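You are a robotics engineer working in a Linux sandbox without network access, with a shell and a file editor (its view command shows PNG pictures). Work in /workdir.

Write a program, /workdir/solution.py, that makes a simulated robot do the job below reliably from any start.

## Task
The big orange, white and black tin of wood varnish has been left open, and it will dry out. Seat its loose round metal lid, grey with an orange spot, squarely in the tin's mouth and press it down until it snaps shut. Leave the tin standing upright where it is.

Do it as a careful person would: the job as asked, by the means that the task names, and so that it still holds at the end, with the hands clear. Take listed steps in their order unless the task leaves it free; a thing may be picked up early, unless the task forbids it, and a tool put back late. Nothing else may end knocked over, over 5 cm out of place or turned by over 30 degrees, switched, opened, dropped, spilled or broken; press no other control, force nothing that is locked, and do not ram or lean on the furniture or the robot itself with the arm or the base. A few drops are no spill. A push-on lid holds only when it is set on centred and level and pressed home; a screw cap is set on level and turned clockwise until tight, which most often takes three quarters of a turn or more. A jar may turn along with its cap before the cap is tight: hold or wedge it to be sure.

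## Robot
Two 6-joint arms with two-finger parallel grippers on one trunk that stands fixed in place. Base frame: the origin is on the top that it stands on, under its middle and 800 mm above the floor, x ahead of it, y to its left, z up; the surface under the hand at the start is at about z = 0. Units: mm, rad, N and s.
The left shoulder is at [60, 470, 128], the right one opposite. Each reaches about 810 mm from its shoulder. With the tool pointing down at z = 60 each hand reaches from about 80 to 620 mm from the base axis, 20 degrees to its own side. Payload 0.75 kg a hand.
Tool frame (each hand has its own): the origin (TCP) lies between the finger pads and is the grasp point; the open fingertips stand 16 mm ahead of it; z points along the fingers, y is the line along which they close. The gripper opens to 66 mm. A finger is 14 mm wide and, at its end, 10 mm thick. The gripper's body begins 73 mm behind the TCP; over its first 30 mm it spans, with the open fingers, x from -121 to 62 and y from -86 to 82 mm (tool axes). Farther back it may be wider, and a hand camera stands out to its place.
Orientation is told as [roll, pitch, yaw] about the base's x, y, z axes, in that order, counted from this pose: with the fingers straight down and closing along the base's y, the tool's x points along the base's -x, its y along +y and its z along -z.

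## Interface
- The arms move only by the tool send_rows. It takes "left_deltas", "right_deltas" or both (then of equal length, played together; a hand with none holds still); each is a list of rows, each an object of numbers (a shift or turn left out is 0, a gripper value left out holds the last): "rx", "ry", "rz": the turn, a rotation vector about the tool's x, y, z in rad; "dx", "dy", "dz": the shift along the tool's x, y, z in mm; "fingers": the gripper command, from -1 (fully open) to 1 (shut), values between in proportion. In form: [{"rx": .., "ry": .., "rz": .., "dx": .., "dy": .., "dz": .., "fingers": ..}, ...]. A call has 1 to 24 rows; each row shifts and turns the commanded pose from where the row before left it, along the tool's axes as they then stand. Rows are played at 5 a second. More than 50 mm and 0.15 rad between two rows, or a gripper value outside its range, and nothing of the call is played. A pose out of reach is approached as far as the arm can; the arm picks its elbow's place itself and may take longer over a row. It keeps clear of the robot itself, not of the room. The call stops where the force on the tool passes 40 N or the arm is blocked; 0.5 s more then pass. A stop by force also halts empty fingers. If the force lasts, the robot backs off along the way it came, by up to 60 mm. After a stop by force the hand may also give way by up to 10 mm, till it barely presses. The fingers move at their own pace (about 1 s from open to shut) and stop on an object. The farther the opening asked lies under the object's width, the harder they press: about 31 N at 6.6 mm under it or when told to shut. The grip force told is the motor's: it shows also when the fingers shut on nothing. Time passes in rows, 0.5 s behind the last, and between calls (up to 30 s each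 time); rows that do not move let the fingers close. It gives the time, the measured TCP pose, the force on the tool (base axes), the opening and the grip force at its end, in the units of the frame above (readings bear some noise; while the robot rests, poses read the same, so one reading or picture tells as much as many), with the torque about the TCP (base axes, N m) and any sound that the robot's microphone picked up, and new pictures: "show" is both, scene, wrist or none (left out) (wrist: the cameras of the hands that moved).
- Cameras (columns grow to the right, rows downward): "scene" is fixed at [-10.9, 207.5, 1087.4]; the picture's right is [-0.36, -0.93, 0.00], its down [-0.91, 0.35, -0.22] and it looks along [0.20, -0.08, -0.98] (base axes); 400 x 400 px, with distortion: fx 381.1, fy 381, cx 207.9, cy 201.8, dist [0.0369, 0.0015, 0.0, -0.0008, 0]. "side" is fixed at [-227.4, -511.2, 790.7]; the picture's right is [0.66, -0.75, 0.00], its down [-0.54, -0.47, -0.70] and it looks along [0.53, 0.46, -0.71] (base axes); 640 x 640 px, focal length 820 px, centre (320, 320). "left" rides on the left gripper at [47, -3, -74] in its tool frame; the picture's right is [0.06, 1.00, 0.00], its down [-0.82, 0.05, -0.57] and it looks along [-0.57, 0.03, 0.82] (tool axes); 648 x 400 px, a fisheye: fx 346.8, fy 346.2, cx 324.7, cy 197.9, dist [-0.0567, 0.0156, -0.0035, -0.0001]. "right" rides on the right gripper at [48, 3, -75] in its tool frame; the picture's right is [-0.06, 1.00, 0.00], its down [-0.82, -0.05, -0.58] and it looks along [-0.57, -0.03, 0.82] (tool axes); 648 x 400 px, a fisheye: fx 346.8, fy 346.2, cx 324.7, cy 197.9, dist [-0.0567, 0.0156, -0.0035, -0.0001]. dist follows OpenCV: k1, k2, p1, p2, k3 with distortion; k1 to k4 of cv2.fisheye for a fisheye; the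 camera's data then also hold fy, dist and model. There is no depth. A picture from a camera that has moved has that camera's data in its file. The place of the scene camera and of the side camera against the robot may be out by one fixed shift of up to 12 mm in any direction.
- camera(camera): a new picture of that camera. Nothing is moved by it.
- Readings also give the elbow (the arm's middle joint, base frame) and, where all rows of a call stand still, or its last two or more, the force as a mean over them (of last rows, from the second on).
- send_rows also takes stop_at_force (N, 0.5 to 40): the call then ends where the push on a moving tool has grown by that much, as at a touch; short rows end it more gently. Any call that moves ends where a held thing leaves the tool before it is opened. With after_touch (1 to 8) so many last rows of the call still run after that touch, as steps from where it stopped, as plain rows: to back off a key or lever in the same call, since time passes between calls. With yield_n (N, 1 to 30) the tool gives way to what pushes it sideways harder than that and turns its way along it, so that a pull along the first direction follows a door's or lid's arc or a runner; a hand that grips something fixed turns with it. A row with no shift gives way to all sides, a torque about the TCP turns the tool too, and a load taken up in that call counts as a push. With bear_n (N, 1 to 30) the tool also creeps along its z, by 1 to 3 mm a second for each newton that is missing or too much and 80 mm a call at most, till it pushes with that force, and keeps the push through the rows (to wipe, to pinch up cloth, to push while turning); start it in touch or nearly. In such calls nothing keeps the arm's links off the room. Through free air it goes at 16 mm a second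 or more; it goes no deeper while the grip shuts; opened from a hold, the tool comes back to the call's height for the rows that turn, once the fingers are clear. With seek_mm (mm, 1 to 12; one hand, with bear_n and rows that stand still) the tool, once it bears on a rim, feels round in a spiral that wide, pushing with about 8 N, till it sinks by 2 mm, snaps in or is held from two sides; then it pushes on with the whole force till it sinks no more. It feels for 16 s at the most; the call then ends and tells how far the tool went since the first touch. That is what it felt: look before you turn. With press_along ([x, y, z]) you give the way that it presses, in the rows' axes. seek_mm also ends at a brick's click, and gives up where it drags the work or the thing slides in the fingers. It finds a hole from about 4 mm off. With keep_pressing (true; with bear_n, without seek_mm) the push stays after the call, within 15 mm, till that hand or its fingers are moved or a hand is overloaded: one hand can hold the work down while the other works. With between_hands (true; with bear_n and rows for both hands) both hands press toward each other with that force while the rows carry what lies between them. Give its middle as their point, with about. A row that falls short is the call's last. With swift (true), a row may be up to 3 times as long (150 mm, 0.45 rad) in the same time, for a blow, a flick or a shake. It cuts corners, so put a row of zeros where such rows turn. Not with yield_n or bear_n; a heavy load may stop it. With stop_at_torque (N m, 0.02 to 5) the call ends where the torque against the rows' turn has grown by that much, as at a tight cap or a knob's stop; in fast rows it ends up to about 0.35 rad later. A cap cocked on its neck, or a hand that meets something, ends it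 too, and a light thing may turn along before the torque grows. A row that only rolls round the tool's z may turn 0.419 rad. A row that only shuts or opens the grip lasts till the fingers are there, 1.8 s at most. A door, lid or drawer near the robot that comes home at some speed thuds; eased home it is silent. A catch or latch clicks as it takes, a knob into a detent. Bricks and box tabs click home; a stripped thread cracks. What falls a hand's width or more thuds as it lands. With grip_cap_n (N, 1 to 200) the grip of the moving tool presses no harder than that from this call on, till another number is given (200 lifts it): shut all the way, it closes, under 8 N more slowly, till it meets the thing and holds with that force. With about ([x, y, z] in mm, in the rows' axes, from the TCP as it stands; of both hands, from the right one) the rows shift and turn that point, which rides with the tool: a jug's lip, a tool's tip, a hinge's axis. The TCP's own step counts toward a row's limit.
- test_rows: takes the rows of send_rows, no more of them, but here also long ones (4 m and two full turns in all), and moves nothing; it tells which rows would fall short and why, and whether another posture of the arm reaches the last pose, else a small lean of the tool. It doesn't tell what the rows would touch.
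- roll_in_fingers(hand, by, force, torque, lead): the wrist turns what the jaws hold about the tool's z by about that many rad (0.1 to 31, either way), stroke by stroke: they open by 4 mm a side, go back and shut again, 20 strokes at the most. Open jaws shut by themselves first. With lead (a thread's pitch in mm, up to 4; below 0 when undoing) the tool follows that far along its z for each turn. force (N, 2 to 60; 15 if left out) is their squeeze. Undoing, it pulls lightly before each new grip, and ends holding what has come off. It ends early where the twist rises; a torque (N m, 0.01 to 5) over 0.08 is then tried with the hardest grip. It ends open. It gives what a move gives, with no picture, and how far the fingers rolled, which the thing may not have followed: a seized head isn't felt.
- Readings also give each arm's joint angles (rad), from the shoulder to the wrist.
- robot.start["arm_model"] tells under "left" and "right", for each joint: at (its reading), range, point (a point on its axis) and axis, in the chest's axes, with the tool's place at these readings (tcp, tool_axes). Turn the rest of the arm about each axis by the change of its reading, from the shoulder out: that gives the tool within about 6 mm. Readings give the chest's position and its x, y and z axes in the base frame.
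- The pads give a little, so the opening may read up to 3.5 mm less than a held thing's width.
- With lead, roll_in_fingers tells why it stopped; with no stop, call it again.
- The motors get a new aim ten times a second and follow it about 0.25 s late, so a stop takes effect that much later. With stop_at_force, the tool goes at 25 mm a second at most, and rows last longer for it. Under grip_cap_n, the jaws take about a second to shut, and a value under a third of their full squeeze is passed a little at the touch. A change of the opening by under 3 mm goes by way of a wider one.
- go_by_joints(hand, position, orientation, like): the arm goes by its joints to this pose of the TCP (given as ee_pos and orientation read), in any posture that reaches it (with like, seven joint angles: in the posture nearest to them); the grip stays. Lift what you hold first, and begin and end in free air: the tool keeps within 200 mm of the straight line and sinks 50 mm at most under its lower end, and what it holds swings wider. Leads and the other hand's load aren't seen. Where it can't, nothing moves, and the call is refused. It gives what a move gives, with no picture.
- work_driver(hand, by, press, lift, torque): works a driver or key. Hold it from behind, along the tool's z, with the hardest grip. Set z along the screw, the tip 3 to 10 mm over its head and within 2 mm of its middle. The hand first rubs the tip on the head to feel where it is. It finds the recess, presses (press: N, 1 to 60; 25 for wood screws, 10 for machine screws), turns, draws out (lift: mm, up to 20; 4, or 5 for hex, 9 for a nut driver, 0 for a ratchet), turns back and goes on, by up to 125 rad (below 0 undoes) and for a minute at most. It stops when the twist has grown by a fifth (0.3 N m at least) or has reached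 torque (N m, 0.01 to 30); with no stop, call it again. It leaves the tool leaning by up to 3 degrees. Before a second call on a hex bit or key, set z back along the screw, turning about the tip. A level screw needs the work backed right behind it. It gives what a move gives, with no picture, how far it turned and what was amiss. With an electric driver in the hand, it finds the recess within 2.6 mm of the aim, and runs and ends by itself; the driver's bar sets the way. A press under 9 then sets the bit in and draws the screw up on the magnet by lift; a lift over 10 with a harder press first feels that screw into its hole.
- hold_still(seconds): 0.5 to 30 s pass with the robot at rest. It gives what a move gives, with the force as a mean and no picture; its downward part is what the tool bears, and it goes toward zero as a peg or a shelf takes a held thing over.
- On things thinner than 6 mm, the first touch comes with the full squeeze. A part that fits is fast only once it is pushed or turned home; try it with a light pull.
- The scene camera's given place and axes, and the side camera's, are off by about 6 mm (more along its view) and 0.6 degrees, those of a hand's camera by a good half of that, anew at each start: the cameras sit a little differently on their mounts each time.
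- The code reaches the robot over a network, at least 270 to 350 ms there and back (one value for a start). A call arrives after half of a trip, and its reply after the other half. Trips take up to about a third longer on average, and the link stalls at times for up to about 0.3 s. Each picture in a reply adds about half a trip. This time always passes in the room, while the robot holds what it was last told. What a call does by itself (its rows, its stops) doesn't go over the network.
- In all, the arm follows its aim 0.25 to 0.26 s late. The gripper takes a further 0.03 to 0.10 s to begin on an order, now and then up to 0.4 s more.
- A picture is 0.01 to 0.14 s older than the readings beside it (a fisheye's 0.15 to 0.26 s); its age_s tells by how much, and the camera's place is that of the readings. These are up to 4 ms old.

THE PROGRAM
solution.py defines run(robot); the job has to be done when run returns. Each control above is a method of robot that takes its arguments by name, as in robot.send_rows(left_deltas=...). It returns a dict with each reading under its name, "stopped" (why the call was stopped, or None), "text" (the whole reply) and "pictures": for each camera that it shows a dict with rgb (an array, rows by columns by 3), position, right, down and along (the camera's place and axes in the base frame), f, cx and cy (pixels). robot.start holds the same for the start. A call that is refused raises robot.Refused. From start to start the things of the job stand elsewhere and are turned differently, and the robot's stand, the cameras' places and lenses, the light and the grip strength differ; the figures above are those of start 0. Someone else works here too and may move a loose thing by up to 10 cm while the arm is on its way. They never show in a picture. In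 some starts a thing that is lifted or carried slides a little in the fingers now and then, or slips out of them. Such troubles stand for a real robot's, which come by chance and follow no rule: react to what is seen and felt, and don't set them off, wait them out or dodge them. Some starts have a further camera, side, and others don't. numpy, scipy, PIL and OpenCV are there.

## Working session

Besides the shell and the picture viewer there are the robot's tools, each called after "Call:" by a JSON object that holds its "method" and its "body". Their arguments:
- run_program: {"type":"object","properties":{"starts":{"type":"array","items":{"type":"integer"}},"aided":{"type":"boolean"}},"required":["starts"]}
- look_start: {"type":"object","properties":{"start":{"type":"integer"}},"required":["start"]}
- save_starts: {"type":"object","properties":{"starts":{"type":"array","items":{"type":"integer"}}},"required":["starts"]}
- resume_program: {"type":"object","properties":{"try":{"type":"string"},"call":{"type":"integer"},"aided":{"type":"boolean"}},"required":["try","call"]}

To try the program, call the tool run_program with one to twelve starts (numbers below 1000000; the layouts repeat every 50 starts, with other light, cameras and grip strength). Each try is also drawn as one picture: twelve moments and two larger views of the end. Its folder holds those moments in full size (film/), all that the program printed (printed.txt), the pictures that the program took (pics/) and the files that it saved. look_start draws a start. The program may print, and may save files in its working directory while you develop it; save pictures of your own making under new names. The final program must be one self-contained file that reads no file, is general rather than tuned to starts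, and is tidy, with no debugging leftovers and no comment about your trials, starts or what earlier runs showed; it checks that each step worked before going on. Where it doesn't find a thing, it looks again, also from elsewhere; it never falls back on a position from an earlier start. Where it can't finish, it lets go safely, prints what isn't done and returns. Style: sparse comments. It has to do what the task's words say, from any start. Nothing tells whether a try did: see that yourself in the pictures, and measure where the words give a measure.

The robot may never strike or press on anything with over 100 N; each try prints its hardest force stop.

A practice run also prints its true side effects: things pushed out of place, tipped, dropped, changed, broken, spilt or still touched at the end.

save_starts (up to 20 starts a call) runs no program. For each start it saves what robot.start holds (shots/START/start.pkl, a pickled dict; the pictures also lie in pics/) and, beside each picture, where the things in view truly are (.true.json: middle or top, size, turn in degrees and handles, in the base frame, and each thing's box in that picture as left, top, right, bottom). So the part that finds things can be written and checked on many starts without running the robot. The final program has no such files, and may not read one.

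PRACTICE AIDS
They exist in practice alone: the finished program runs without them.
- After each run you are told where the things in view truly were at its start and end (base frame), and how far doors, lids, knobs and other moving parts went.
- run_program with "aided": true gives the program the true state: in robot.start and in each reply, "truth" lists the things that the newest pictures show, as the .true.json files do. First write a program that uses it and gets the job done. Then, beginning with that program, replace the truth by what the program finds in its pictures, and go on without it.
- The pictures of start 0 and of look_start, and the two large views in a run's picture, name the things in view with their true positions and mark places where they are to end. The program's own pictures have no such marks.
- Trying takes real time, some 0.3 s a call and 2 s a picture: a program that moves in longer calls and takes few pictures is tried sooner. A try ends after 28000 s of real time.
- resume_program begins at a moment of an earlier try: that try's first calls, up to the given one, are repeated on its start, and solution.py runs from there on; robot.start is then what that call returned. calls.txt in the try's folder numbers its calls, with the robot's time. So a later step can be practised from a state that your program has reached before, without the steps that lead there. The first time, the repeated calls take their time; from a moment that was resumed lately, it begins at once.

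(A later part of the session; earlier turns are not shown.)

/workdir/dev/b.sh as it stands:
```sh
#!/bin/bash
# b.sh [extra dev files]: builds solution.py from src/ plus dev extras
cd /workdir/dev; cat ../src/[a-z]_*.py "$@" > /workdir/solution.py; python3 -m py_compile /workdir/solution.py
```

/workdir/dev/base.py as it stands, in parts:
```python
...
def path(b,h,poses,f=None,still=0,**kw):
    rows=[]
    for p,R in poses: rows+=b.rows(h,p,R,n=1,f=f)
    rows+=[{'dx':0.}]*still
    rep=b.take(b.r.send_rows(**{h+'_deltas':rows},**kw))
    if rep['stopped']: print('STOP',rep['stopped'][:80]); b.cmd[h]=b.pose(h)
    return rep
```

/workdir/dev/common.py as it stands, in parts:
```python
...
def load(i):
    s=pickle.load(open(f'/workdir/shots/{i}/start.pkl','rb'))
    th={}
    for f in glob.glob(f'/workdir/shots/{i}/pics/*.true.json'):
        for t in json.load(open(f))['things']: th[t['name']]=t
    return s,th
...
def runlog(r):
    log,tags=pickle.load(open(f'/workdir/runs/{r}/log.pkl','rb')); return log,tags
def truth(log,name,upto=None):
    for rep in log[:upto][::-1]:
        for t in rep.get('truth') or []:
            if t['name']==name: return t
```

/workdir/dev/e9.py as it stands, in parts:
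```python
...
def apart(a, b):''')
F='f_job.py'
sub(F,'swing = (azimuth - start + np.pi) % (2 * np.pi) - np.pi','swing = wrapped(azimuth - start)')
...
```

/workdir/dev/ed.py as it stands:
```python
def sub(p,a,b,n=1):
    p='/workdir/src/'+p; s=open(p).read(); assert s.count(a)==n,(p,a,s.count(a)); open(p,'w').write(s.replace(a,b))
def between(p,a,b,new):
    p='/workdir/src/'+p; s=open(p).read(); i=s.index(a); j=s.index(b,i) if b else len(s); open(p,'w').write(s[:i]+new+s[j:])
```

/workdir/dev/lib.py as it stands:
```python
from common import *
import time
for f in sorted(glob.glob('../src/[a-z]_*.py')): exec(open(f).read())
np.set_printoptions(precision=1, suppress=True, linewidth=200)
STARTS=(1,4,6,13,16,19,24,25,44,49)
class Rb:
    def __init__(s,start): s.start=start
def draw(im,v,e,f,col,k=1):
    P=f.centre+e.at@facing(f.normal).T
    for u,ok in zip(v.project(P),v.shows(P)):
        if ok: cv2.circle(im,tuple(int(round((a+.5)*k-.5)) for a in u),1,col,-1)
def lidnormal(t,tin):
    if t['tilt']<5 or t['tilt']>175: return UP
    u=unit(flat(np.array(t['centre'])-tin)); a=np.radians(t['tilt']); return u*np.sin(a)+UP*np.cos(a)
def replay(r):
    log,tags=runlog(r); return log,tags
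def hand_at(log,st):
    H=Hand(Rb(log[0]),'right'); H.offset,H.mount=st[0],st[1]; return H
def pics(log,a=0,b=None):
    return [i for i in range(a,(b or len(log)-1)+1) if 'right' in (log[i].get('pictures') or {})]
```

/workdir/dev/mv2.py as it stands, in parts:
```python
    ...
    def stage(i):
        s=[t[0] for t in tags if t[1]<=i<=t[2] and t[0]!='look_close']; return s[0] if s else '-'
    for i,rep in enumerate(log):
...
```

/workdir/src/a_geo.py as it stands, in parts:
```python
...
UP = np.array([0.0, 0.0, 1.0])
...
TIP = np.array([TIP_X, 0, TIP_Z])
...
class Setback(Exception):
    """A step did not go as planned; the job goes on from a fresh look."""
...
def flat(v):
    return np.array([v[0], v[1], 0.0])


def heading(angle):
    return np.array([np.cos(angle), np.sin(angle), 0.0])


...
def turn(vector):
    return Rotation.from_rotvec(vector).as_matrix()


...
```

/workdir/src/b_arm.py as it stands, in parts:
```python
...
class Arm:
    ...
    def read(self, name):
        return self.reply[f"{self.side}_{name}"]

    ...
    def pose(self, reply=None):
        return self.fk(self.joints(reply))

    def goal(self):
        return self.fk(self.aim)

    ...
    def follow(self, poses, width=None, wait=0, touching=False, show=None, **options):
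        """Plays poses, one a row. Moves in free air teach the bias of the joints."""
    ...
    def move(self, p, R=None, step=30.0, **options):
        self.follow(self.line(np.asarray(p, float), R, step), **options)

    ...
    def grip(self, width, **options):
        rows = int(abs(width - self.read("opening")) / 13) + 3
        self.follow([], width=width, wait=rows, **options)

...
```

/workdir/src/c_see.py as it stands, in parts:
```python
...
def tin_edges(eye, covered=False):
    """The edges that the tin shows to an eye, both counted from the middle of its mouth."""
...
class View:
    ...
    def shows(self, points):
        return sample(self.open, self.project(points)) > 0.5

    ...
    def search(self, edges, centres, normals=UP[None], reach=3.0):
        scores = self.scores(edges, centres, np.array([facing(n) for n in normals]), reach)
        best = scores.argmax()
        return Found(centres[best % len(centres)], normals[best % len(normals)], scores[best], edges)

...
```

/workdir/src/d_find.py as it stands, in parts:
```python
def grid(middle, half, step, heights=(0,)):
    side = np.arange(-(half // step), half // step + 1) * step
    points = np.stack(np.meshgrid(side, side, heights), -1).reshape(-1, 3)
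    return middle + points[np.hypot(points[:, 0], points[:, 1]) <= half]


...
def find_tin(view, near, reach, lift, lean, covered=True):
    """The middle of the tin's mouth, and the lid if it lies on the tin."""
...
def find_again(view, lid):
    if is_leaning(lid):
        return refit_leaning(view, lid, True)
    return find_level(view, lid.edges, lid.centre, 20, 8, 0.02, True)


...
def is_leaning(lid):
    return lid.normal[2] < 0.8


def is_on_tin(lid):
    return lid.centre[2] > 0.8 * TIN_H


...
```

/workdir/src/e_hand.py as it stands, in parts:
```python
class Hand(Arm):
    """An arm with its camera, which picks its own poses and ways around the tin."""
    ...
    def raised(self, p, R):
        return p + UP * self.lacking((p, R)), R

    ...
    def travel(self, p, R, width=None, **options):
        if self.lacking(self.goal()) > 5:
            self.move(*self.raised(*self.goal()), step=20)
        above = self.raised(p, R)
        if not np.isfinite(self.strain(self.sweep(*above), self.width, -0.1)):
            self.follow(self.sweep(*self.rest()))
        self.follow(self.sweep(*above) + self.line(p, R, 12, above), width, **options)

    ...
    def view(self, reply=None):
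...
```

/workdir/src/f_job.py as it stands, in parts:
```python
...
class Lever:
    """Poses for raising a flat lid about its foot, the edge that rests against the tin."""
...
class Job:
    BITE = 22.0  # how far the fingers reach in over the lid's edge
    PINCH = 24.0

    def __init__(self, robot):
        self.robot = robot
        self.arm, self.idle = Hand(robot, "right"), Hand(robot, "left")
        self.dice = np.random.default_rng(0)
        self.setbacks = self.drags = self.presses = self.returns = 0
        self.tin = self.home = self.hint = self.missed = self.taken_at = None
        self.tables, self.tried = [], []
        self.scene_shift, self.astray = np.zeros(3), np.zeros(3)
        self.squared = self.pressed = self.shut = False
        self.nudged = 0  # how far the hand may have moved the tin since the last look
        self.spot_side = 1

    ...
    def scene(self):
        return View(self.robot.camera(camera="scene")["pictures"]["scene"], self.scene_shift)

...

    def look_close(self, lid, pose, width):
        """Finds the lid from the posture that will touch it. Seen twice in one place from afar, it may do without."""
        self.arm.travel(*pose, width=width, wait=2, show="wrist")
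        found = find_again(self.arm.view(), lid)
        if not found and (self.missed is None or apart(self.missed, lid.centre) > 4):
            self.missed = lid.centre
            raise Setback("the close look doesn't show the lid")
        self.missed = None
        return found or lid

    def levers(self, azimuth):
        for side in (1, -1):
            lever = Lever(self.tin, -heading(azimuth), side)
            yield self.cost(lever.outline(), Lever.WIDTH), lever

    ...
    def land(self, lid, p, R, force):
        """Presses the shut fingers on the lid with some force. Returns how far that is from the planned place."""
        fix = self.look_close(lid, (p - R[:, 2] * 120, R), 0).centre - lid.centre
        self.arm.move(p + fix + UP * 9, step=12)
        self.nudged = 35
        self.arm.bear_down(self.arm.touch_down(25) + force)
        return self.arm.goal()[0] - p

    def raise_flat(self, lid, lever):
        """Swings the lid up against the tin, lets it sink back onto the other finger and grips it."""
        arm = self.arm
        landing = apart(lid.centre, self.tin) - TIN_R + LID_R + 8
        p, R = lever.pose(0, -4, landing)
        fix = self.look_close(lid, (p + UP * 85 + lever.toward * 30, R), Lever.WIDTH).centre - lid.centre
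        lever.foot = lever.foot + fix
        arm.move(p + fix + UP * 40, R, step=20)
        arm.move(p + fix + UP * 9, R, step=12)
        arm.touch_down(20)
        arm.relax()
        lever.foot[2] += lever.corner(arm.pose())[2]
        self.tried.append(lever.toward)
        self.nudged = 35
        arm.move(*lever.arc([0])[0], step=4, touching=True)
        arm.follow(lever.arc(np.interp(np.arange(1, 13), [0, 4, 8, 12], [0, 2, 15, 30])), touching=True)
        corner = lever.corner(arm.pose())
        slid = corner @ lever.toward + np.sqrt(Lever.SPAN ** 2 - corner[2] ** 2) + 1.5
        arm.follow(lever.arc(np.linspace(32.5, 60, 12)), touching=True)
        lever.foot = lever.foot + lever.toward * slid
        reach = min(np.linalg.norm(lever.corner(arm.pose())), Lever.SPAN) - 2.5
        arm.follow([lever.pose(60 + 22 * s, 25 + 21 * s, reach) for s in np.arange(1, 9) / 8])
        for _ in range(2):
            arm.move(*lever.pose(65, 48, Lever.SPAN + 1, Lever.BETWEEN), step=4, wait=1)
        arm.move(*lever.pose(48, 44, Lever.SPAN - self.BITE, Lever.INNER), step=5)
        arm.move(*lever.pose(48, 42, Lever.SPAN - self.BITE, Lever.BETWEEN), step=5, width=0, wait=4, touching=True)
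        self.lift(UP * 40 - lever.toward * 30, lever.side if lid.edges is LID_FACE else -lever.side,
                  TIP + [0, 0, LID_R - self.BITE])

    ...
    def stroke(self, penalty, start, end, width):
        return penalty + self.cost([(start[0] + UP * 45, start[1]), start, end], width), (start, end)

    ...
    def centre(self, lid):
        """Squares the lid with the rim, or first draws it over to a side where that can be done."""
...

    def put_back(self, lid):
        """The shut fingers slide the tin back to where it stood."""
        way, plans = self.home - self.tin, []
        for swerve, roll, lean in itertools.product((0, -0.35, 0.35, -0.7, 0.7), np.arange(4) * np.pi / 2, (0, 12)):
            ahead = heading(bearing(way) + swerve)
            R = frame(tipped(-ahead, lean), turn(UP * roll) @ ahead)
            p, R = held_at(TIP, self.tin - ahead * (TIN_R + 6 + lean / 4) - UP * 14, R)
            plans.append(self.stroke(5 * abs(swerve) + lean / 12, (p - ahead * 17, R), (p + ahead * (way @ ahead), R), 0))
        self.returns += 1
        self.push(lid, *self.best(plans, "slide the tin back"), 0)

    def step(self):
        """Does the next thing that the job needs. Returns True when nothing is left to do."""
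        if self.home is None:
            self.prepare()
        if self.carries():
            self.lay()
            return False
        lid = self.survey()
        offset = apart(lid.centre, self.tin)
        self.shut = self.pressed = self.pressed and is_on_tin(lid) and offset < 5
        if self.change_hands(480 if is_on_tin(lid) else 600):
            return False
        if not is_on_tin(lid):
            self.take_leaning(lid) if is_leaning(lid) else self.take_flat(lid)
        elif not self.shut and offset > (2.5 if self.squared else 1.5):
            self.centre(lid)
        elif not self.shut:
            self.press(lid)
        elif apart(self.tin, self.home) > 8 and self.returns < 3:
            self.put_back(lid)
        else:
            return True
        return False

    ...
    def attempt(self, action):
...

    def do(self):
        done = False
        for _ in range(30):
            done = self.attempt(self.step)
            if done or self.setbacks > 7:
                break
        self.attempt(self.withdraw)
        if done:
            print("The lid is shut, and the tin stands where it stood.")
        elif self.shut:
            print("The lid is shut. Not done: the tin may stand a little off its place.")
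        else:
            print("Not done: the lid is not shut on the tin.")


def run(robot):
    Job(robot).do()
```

```bash
cd /workdir/dev; cat > sl.py <<'E'
from lib import *
import sys
# sl.py: lid's place in the tool frame while carried
for r in sorted(sum([glob.glob('../runs/%s*'%a) for a in sys.argv[1:]],[])):
    r=r.split('/')[-1]
    try: log,tags=runlog(r)
    except Exception: continue
    for t in tags:
        if t[0]!='lay' or t[2]<=t[1]: continue
        S=[s for s in('left','right') if 1.2<log[t[1]-1].get(s+'_opening',0)<9]
        if not S: continue
        S=S[0]; H=Hand(Rb(log[0]),S); H.offset=t[3][0]; out=[]; last=None
        for i in range(t[1]-1,t[2]+1):
            rep=log[i]
            if S+'_opening' not in rep: continue
            if not 1.2<rep[S+'_opening']<9: break
            L=[x for x in rep.get('truth') or [] if x['name']=='lid']
            if not L: continue
            p,R=H.pose(rep); q=(np.array(L[0]['centre'])-p)@R
            out.append(q)
        if out:
            out=np.array(out); L1,T1=(np.array(truth(log,n,t[2]+3)['centre']) for n in('lid','wood varnish tin'))
            kind=[x[0] for x in tags if x[2]<t[1] and x[0] in('raise_flat','take_leaning')][-1][:4]
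            print(r[:3],r[9:],kind,len(out),'first',out[0].round(),'last',out[-1].round(),'laid %.0f z%.0f'%(apart(L1,T1),L1[2]))
E
python3 sl.py 028 029 030 031 2>&1 | tail -60
```

```text
028 103 rais 6 first [ 4. -2. 56.] last [-2.  3. 55.] laid 33 z119
028 116 rais 7 first [ 8. -2. 57.] last [11. -3. 55.] laid 27 z119
028 117 rais 6 first [ 5. -1. 49.] last [ 5. -4. 48.] laid 35 z119
028 120 take 7 first [-20.   4.  50.] last [-23.   4.  49.] laid 32 z119
028 121 rais 6 first [10.  7. 59.] last [12. -2. 62.] laid 27 z119
028 123 rais 7 first [-1.  6. 48.] last [-2. -4. 44.] laid 31 z119
028 126 rais 6 first [ 1. -8. 43.] last [ 1. -5. 40.] laid 30 z119
028 127 rais 6 first [-0. -0. 51.] last [ 1. -2. 57.] laid 27 z119
028 128 rais 6 first [ 7. -3. 51.] last [ 6. -4. 47.] laid 31 z119
028 139 rais 6 first [ 5. -7. 45.] last [ 4. -4. 43.] laid 32 z119
029 109 rais 7 first [ 9.  2. 49.] last [-7.  5. 47.] laid 26 z119
029 111 rais 7 first [-4. -8. 44.] last [-1.  2. 54.] laid 30 z119
029 132 rais 6 first [-8. -8. 43.] last [-11.  -5.  37.] laid 33 z119
029 133 rais 6 first [ 7.  4. 53.] last [ 8. -2. 53.] laid 34 z119
029 134 rais 7 first [-0. -3. 45.] last [ 6.  3. 46.] laid 35 z119
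029 138 rais 6 first [-7. -4. 48.] last [-6. -4. 47.] laid 25 z119
029 140 rais 7 first [11.  2. 57.] last [-5.  4. 61.] laid 16 z119
029 142 rais 6 first [-2.  2. 52.] last [-0. -3. 58.] laid 30 z119
029 145 take 8 first [36. -5. 36.] last [33.  6. 42.] laid 33 z119
029 147 rais 6 first [ 9.  1. 50.] last [ 8. -2. 51.] laid 34 z119
029 148 rais 7 first [ 7. -5. 46.] last [-7.  5. 44.] laid 34 z119
030 111 rais 7 first [-2. -6. 42.] last [ 4.  2. 46.] laid 39 z119
030 141 rais 7 first [ 2. -1. 57.] last [-8.  5. 49.] laid 25 z119
030 145 take 7 first [37. -5. 31.] last [31.  6. 29.] laid 32 z119
030 146 rais 6 first [ 3. -1. 50.] last [ 3. -4. 50.] laid 36 z119
030 148 rais 7 first [ 8. -5. 46.] last [-10.   4.  48.] laid 30 z119
030 154 rais 7 first [ 5.  7. 55.] last [ 1. -3. 55.] laid 21 z119
030 159 rais 7 first [-12.   8.  43.] last [ 9. -3. 52.] laid 34 z119
030 161 rais 7 first [-1. -7. 42.] last [ 4.  3. 46.] laid 38 z119
030 181 rais 7 first [ 4.  6. 49.] last [ 1. -4. 46.] laid 32 z119
030 187 rais 6 first [ 5. -2. 58.] last [ 8. -2. 56.] laid 30 z119
031 60 rais 6 first [-5. -6. 47.] last [-6. -5. 49.] laid 26 z119
031 63 take 6 first [-20.  15.  34.] last [-38.   6.  29.] laid 30 z119
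031 64 take 9 first [-19.  -4.  42.] last [-23.  -5.  37.] laid 28 z119
031 70 take 7 first [-14.   4.  53.] last [-24.   3.  55.] laid 25 z119
031 75 take 8 first [38. -0. 34.] last [40.  5. 25.] laid 31 z119
031 79 take 6 first [-18.  -5.  44.] last [-12.   3.  40.] laid 28 z119
031 87 rais 7 first [ 7. -4. 58.] last [10. -2. 57.] laid 25 z119
031 93 take 6 first [-24.   4.  41.] last [-30.   3.  38.] laid 24 z119
031 95 take 6 first [-16.  -6.  50.] last [-10.   0.  55.] laid 43 z119
```

```bash
cd /workdir/dev; cat > mv3.py <<'E'
from lib import *
import sys,re
n=0; fixes={}
for r in sorted(sum([glob.glob('../runs/%s*'%a) for a in sys.argv[1:]],[])):
    r=r.split('/')[-1]
    try: log,tags=runlog(r)
    except Exception: continue
    L=open('../runs/%s/stages.txt'%r).read().split('\n') if os.path.exists('../runs/%s/stages.txt'%r) else []
    for a,b in zip(L,L[1:]):
        m=re.search(r'fix \[(.*)\]',a)
        if m:
            st=[x.split()[0] for x in L[L.index(a):] if x.split() and x.split()[0] in('drag','raise_flat','take_leaning','centre','press','put_back')][0]
            fixes.setdefault(st,[]).append(np.hypot(*np.array(m.group(1).split(),float)[:2]))
    if not log[0].get('truth'): continue
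    for t in tags:
        if t[0]!='look_close': continue
        for name in('lid','wood varnish tin'):
            a,b=truth(log,name,t[1]-1),truth(log,name,t[2]+1)
            if a and b:
                n+=1; d=np.linalg.norm(np.subtract(a['centre'],b['centre']))
                if d>3: print(r,t[1],name,d)
print(n)
for k,v in fixes.items(): print(k,len(v),np.percentile(v,[50,90,100]),np.sort(v)[-5:])
E
sed -i '1a import os' mv3.py; python3 mv3.py 02 03 2>&1 | tail -30
```

```text
Traceback (most recent call last):
  File "/workdir/dev/mv3.py", line 13, in <module>
    st=[x.split()[0] for x in L[L.index(a):] if x.split() and x.split()[0] in('drag','raise_flat','take_leaning','centre','press','put_back')][0]
       ~~~~~~~~~~~~~~~~~~~~~~~~~~~~~~~~~~~~~~~~~~~~~~~~~~~~~~~~~~~~~~~~~~~~~~~~~~~~~~~~~~~~~~~~~~~~~~~~~~~~~~~~~~~~~~~~~~~~~~~~~~~~~~~~~~~~~~~^^^
IndexError: list index out of range
```

```bash
cd /workdir/dev; sed -i "s/'press','put_back')\]\[0\]/'press','put_back')]; st=(st+['?'])[0]/" mv3.py; python3 mv3.py 02 03 2>&1 | tail -30
```

```text
834
drag 66 [2.3 5.3 7.9] [6.1 6.4 6.9 7.6 7.9]
raise_flat 65 [2.4 5.4 6.4] [5.8 6.  6.1 6.4 6.4]
press 99 [0.6 1.4 4.3] [1.8 1.8 2.2 3.5 4.3]
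? 1 [1.4 1.4 1.4] [1.4]
take_leaning 20 [5.4 7.7 8.1] [7.1 7.4 7.7 7.8 8.1]
centre 76 [1.7 4.  5.6] [4.8 5.  5.3 5.3 5.6]
put_back 112 [0.7 1.9 4.1] [3.  3.7 3.8 4.1 4.1]
```

```bash
cd /workdir/dev; cat > tg.py <<'E'
from lib import *
import sys
rows=[]
rng=np.random.default_rng(0)
for r in sorted(sum([glob.glob('../runs/%s*'%a) for a in sys.argv[1:]],[])):
    r=r.split('/')[-1]
    try: log,tags=runlog(r)
    except Exception: continue
    for k,t in enumerate(tags[:-1]):
        if t[0]!='look_close' or tags[k+1][0] not in('drag','raise_flat'): continue
        rep=log[t[2]]; S=list(rep['pictures'])[0]
        H=Hand(Rb(log[0]),S); H.offset,H.mount=t[3][0],t[3][1]; v=H.view(rep); top=t[3][2]
        def sc(top):
            e=tin_edges(v.eye-top); seen=v.shows(top+e.at).mean()
            f=v.search(e,grid(top,10,2,(-4,0,4)),reach=2)
            return seen,f.score
        a=sc(top); b=[sc(top+heading(rng.random()*7)*d) for d in(30,60)]
        rows.append((tags[k+1][0]=='drag',*a,*b[0],*b[1]))
R=np.array(rows); np.set_printoptions(precision=2)
for d in(1,0):
    X=R[R[:,0]==d]; print('drag' if d else 'raise',len(X),'seen',np.percentile(X[:,1],[0,10,25,50,75,100]))
    for lo,hi in((0,.2),(.2,.35),(.35,.5),(.5,1.1)):
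        m=(X[:,1]>=lo)&(X[:,1]<hi); w=np.r_[X[(X[:,3]>=lo)&(X[:,3]<hi),4],X[(X[:,5]>=lo)&(X[:,5]<hi),6]]
        print(lo,m.sum(),np.percentile(X[m,2],[0,10,50]) if m.any() else '', 'wrong',np.percentile(w,[50,90,100]) if len(w) else '')
E
python3 tg.py 028 029 030 031 032
```

```text
drag 47 seen [0.   0.   0.   0.   0.   0.86]
0 46 [0. 0. 0.] wrong [0.   0.02 0.09]
0.2 0  wrong [-0.02 -0.    0.  ]
0.35 0  wrong [-0.06 -0.05 -0.05]
0.5 1 [0.84 0.84 0.84] wrong [0.04 0.3  0.36]
raise 69 seen [0.07 0.07 0.08 0.11 0.13 0.15]
0 69 [0.12 0.13 0.21] wrong [0.08 0.14 0.17]
0.2 0  wrong [-0.02  0.14  0.21]
0.35 0  wrong 
0.5 0  wrong 
```

```bash
cd /workdir/dev; cp -r ../src ../src_032; cat > e10x.py <<'E'
from ed import *
F='f_job.py'
between(F,'    def look_close(','    def levers(','''    def tin_moved(self):
        tin = find_tin(self.scene(), self.tin, 110, 1, 0.01, False)[0]
        return bool(tin) and apart(tin.centre, self.tin) > 15

    def look_close(self, lid, pose, width):
        """Finds the lid from the posture that will touch it. A doubt calls for a fresh look, once for each place."""
        self.arm.travel(*pose, width=width, wait=2, show="wrist")
        found = find_again(self.arm.view(), lid)
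        doubt = not found or apart(found.centre, lid.centre) > 12 or (lid.centre[2] < 20 and self.tin_moved())
        if doubt and (self.doubted is None or apart(self.doubted, lid.centre) > 4):
            self.doubted = lid.centre
            raise Setback("the close look doesn't show things where they were")
        self.doubted = None
        return found or lid

''')
sub(F,'self.hint = self.missed = self.taken_at','self.hint = self.doubted = self.taken_at')
sub(F,'self.arm.move(p + fix + UP * 9, step=12)','self.arm.move(p + fix + UP * 9, step=7)')
sub(F,'''        arm.move(p + fix + UP * 40, R, step=20)
        arm.move(p + fix + UP * 9, R, step=12)''','''        arm.move(p + fix + UP * 40, R, step=10)
        arm.move(p + fix + UP * 9, R, step=7)''')
sub(F,'''            plans.append(self.stroke(5 * abs(swerve) + lean / 12, (p - ahead * 17, R), (p + ahead * (way @ ahead), R), 0))
''','''            start, end = p - ahead * 17, p + ahead * (way @ ahead)
            plans.append(self.stroke(5 * abs(swerve) + lean / 12, (start, R), (end, R), 0))
''')
sub(F,'self.returns < 3','self.returns < 5')
between(F,'    def do(self):','def run(robot)','''    def do(self):
        for _ in range(30):
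            if self.attempt(self.step) or self.setbacks > 7:
                break
        self.attempt(self.withdraw)
        astray = np.linalg.norm(self.astray if self.home is None else self.tin - self.home)
        print("The lid is shut." if self.shut else "Not done: the lid is not shut on the tin.")
        if astray > self.IN_PLACE:
            print(f"Not done: the tin stands about {astray:.0f} mm from where it stood.")


''')
sub(F,'apart(self.tin, self.home) > 8 and','apart(self.tin, self.home) > self.IN_PLACE and')
sub(F,'    PINCH = 24.0\n','    PINCH = 24.0\n    IN_PLACE = 8.0\n')
E
python3 e10x.py; cat > faults.py <<'E'

_FAULTS=FAULTS
_rng=None; _todo=None
def _far(lo=30,hi=100): return heading(_rng.random()*7)*_rng.uniform(lo,hi)
def _hit(name):
    global _todo
    if _todo==name: _todo=None; return True
_f_init=Job.__init__
def _init(self,robot):
    global _rng,_todo
    _f_init(self,robot); _rng=np.random.default_rng(int(abs(sum(robot.start['right_ee_pos'])*10))+SEED)
    _todo=_FAULTS[int(_rng.integers(len(_FAULTS)))]; print('FAULT',_todo); robot.lines.append('FAULT '+_todo)
Job.__init__=_init
_f_scan=Job.scan
def _scan(self):
    _f_scan(self)
    if _hit('scan'): d=_far(); self.tin=self.tin+d; print('by',d)
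Job.scan=_scan
_f_survey=Job.survey
def _survey(self):
    lid=_f_survey(self)
    if is_on_tin(lid):
        if _hit('both'): d=_far(15,100); self.tin=self.tin+d; self.home=self.home+d; print('by',d); return lid._replace(centre=lid.centre+d)
    elif not is_leaning(lid):
        if _hit('lid'):
            d=next(d for d in iter(_far,None) if apart(lid.centre+d,self.tin)>108) if 0 else None
            while d is None or apart(lid.centre+d,self.tin)<108: d=_far(15,100)
            print('by',d); self.hint=lid.centre+d; return lid._replace(centre=lid.centre+d)
        if _hit('tin'):
            d=None
            while d is None or apart(lid.centre,self.tin+d)<108: d=_far(20,100)
            print('by',d); self.tin=self.tin+d; self.home=self.home+d
    return lid
Job.survey=_survey
_f_raise=Job.raise_flat
def _raise(self,lid,lever):
    if _hit('late'):
        a=_rng.choice([-1,1])*_rng.uniform(0.2,0.7); R=turn(UP*a); print('by',a)
        lid=lid._replace(centre=flat(self.tin)+R@(lid.centre-flat(self.tin))); lever=Lever(self.tin,R@lever.toward,lever.side)
        def lc(l,pose,width): self.arm.travel(*pose,width=width,wait=2,show='wrist'); del self.look_close; return l
        self.look_close=lc
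    return _f_raise(self,lid,lever)
Job.raise_flat=_raise
_f_lay=Job.lay
def _lay(self):
    arm=self.arm
    if _hit('slide'):
        m=arm.load.mean(0); R=turn([0,_rng.choice([-1,1])*0.3,0]); n=TIP-[0,0,10]+R@(m-TIP+[0,0,10])+[0,0,_rng.choice([-6,6])]; arm.load=arm.load+n-m; print('by',n-m)
    if _hit('tinlay'): d=_far(); self.tin=self.tin+d; self.home=self.home+d; print('by',d)
    if _hit('slip'):
        def fol(poses,*a,**k):
            del arm.follow
            n=int(_rng.integers(1,len(poses))); arm.follow(poses[:n]); arm.grip(25); arm.grip(0); print('dropped at',arm.pose()[0]); arm.follow(poses[n:],*a,**k)
        if _rng.random()<0.6: arm.move(*arm.raised(*arm.goal()),step=20)
        arm.follow=fol
    return _f_lay(self)
Job.lay=_lay
E
cat > bf.sh <<'E'
#!/bin/bash
# bf.sh "['slip','lid']" seed
cd /workdir/dev; sed "s/_FAULTS=FAULTS/_FAULTS=$1/; s/+SEED)/+$2)/" faults.py > /tmp/faults_.py; ./b.sh spy.py /tmp/faults_.py
E
chmod +x bf.sh; ./bf.sh "['scan','lid','tin','late','slip','slip','slide','tinlay','both']" 0
cd /workdir; python3 - <<'E'
# which fault each start gets
import pickle,numpy as np
F=['scan','lid','tin','late','slip','slip','slide','tinlay','both']
out={}
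for s in range(60):
    st=pickle.load(open(f'shots/{s}/start.pkl','rb'))
    out.setdefault(F[int(np.random.default_rng(int(abs(sum(st['right_ee_pos'])*10))).integers(len(F)))],[]).append(s)
print(out)
E
```

```text
{'tinlay': [0, 4, 17, 27, 34, 42, 59], 'slip': [1, 8, 10, 13, 16, 23, 26, 38, 49, 50, 52, 54], 'both': [2, 7, 14, 20, 24, 29, 36, 39, 41, 43, 44, 45, 51], 'late': [3, 25, 28, 46, 47], 'lid': [5, 22, 30, 35], 'slide': [6, 12, 18, 21, 31, 33, 53, 57], 'scan': [9, 11, 15, 40, 48, 56, 58], 'tin': [19, 32, 37, 55]}
```

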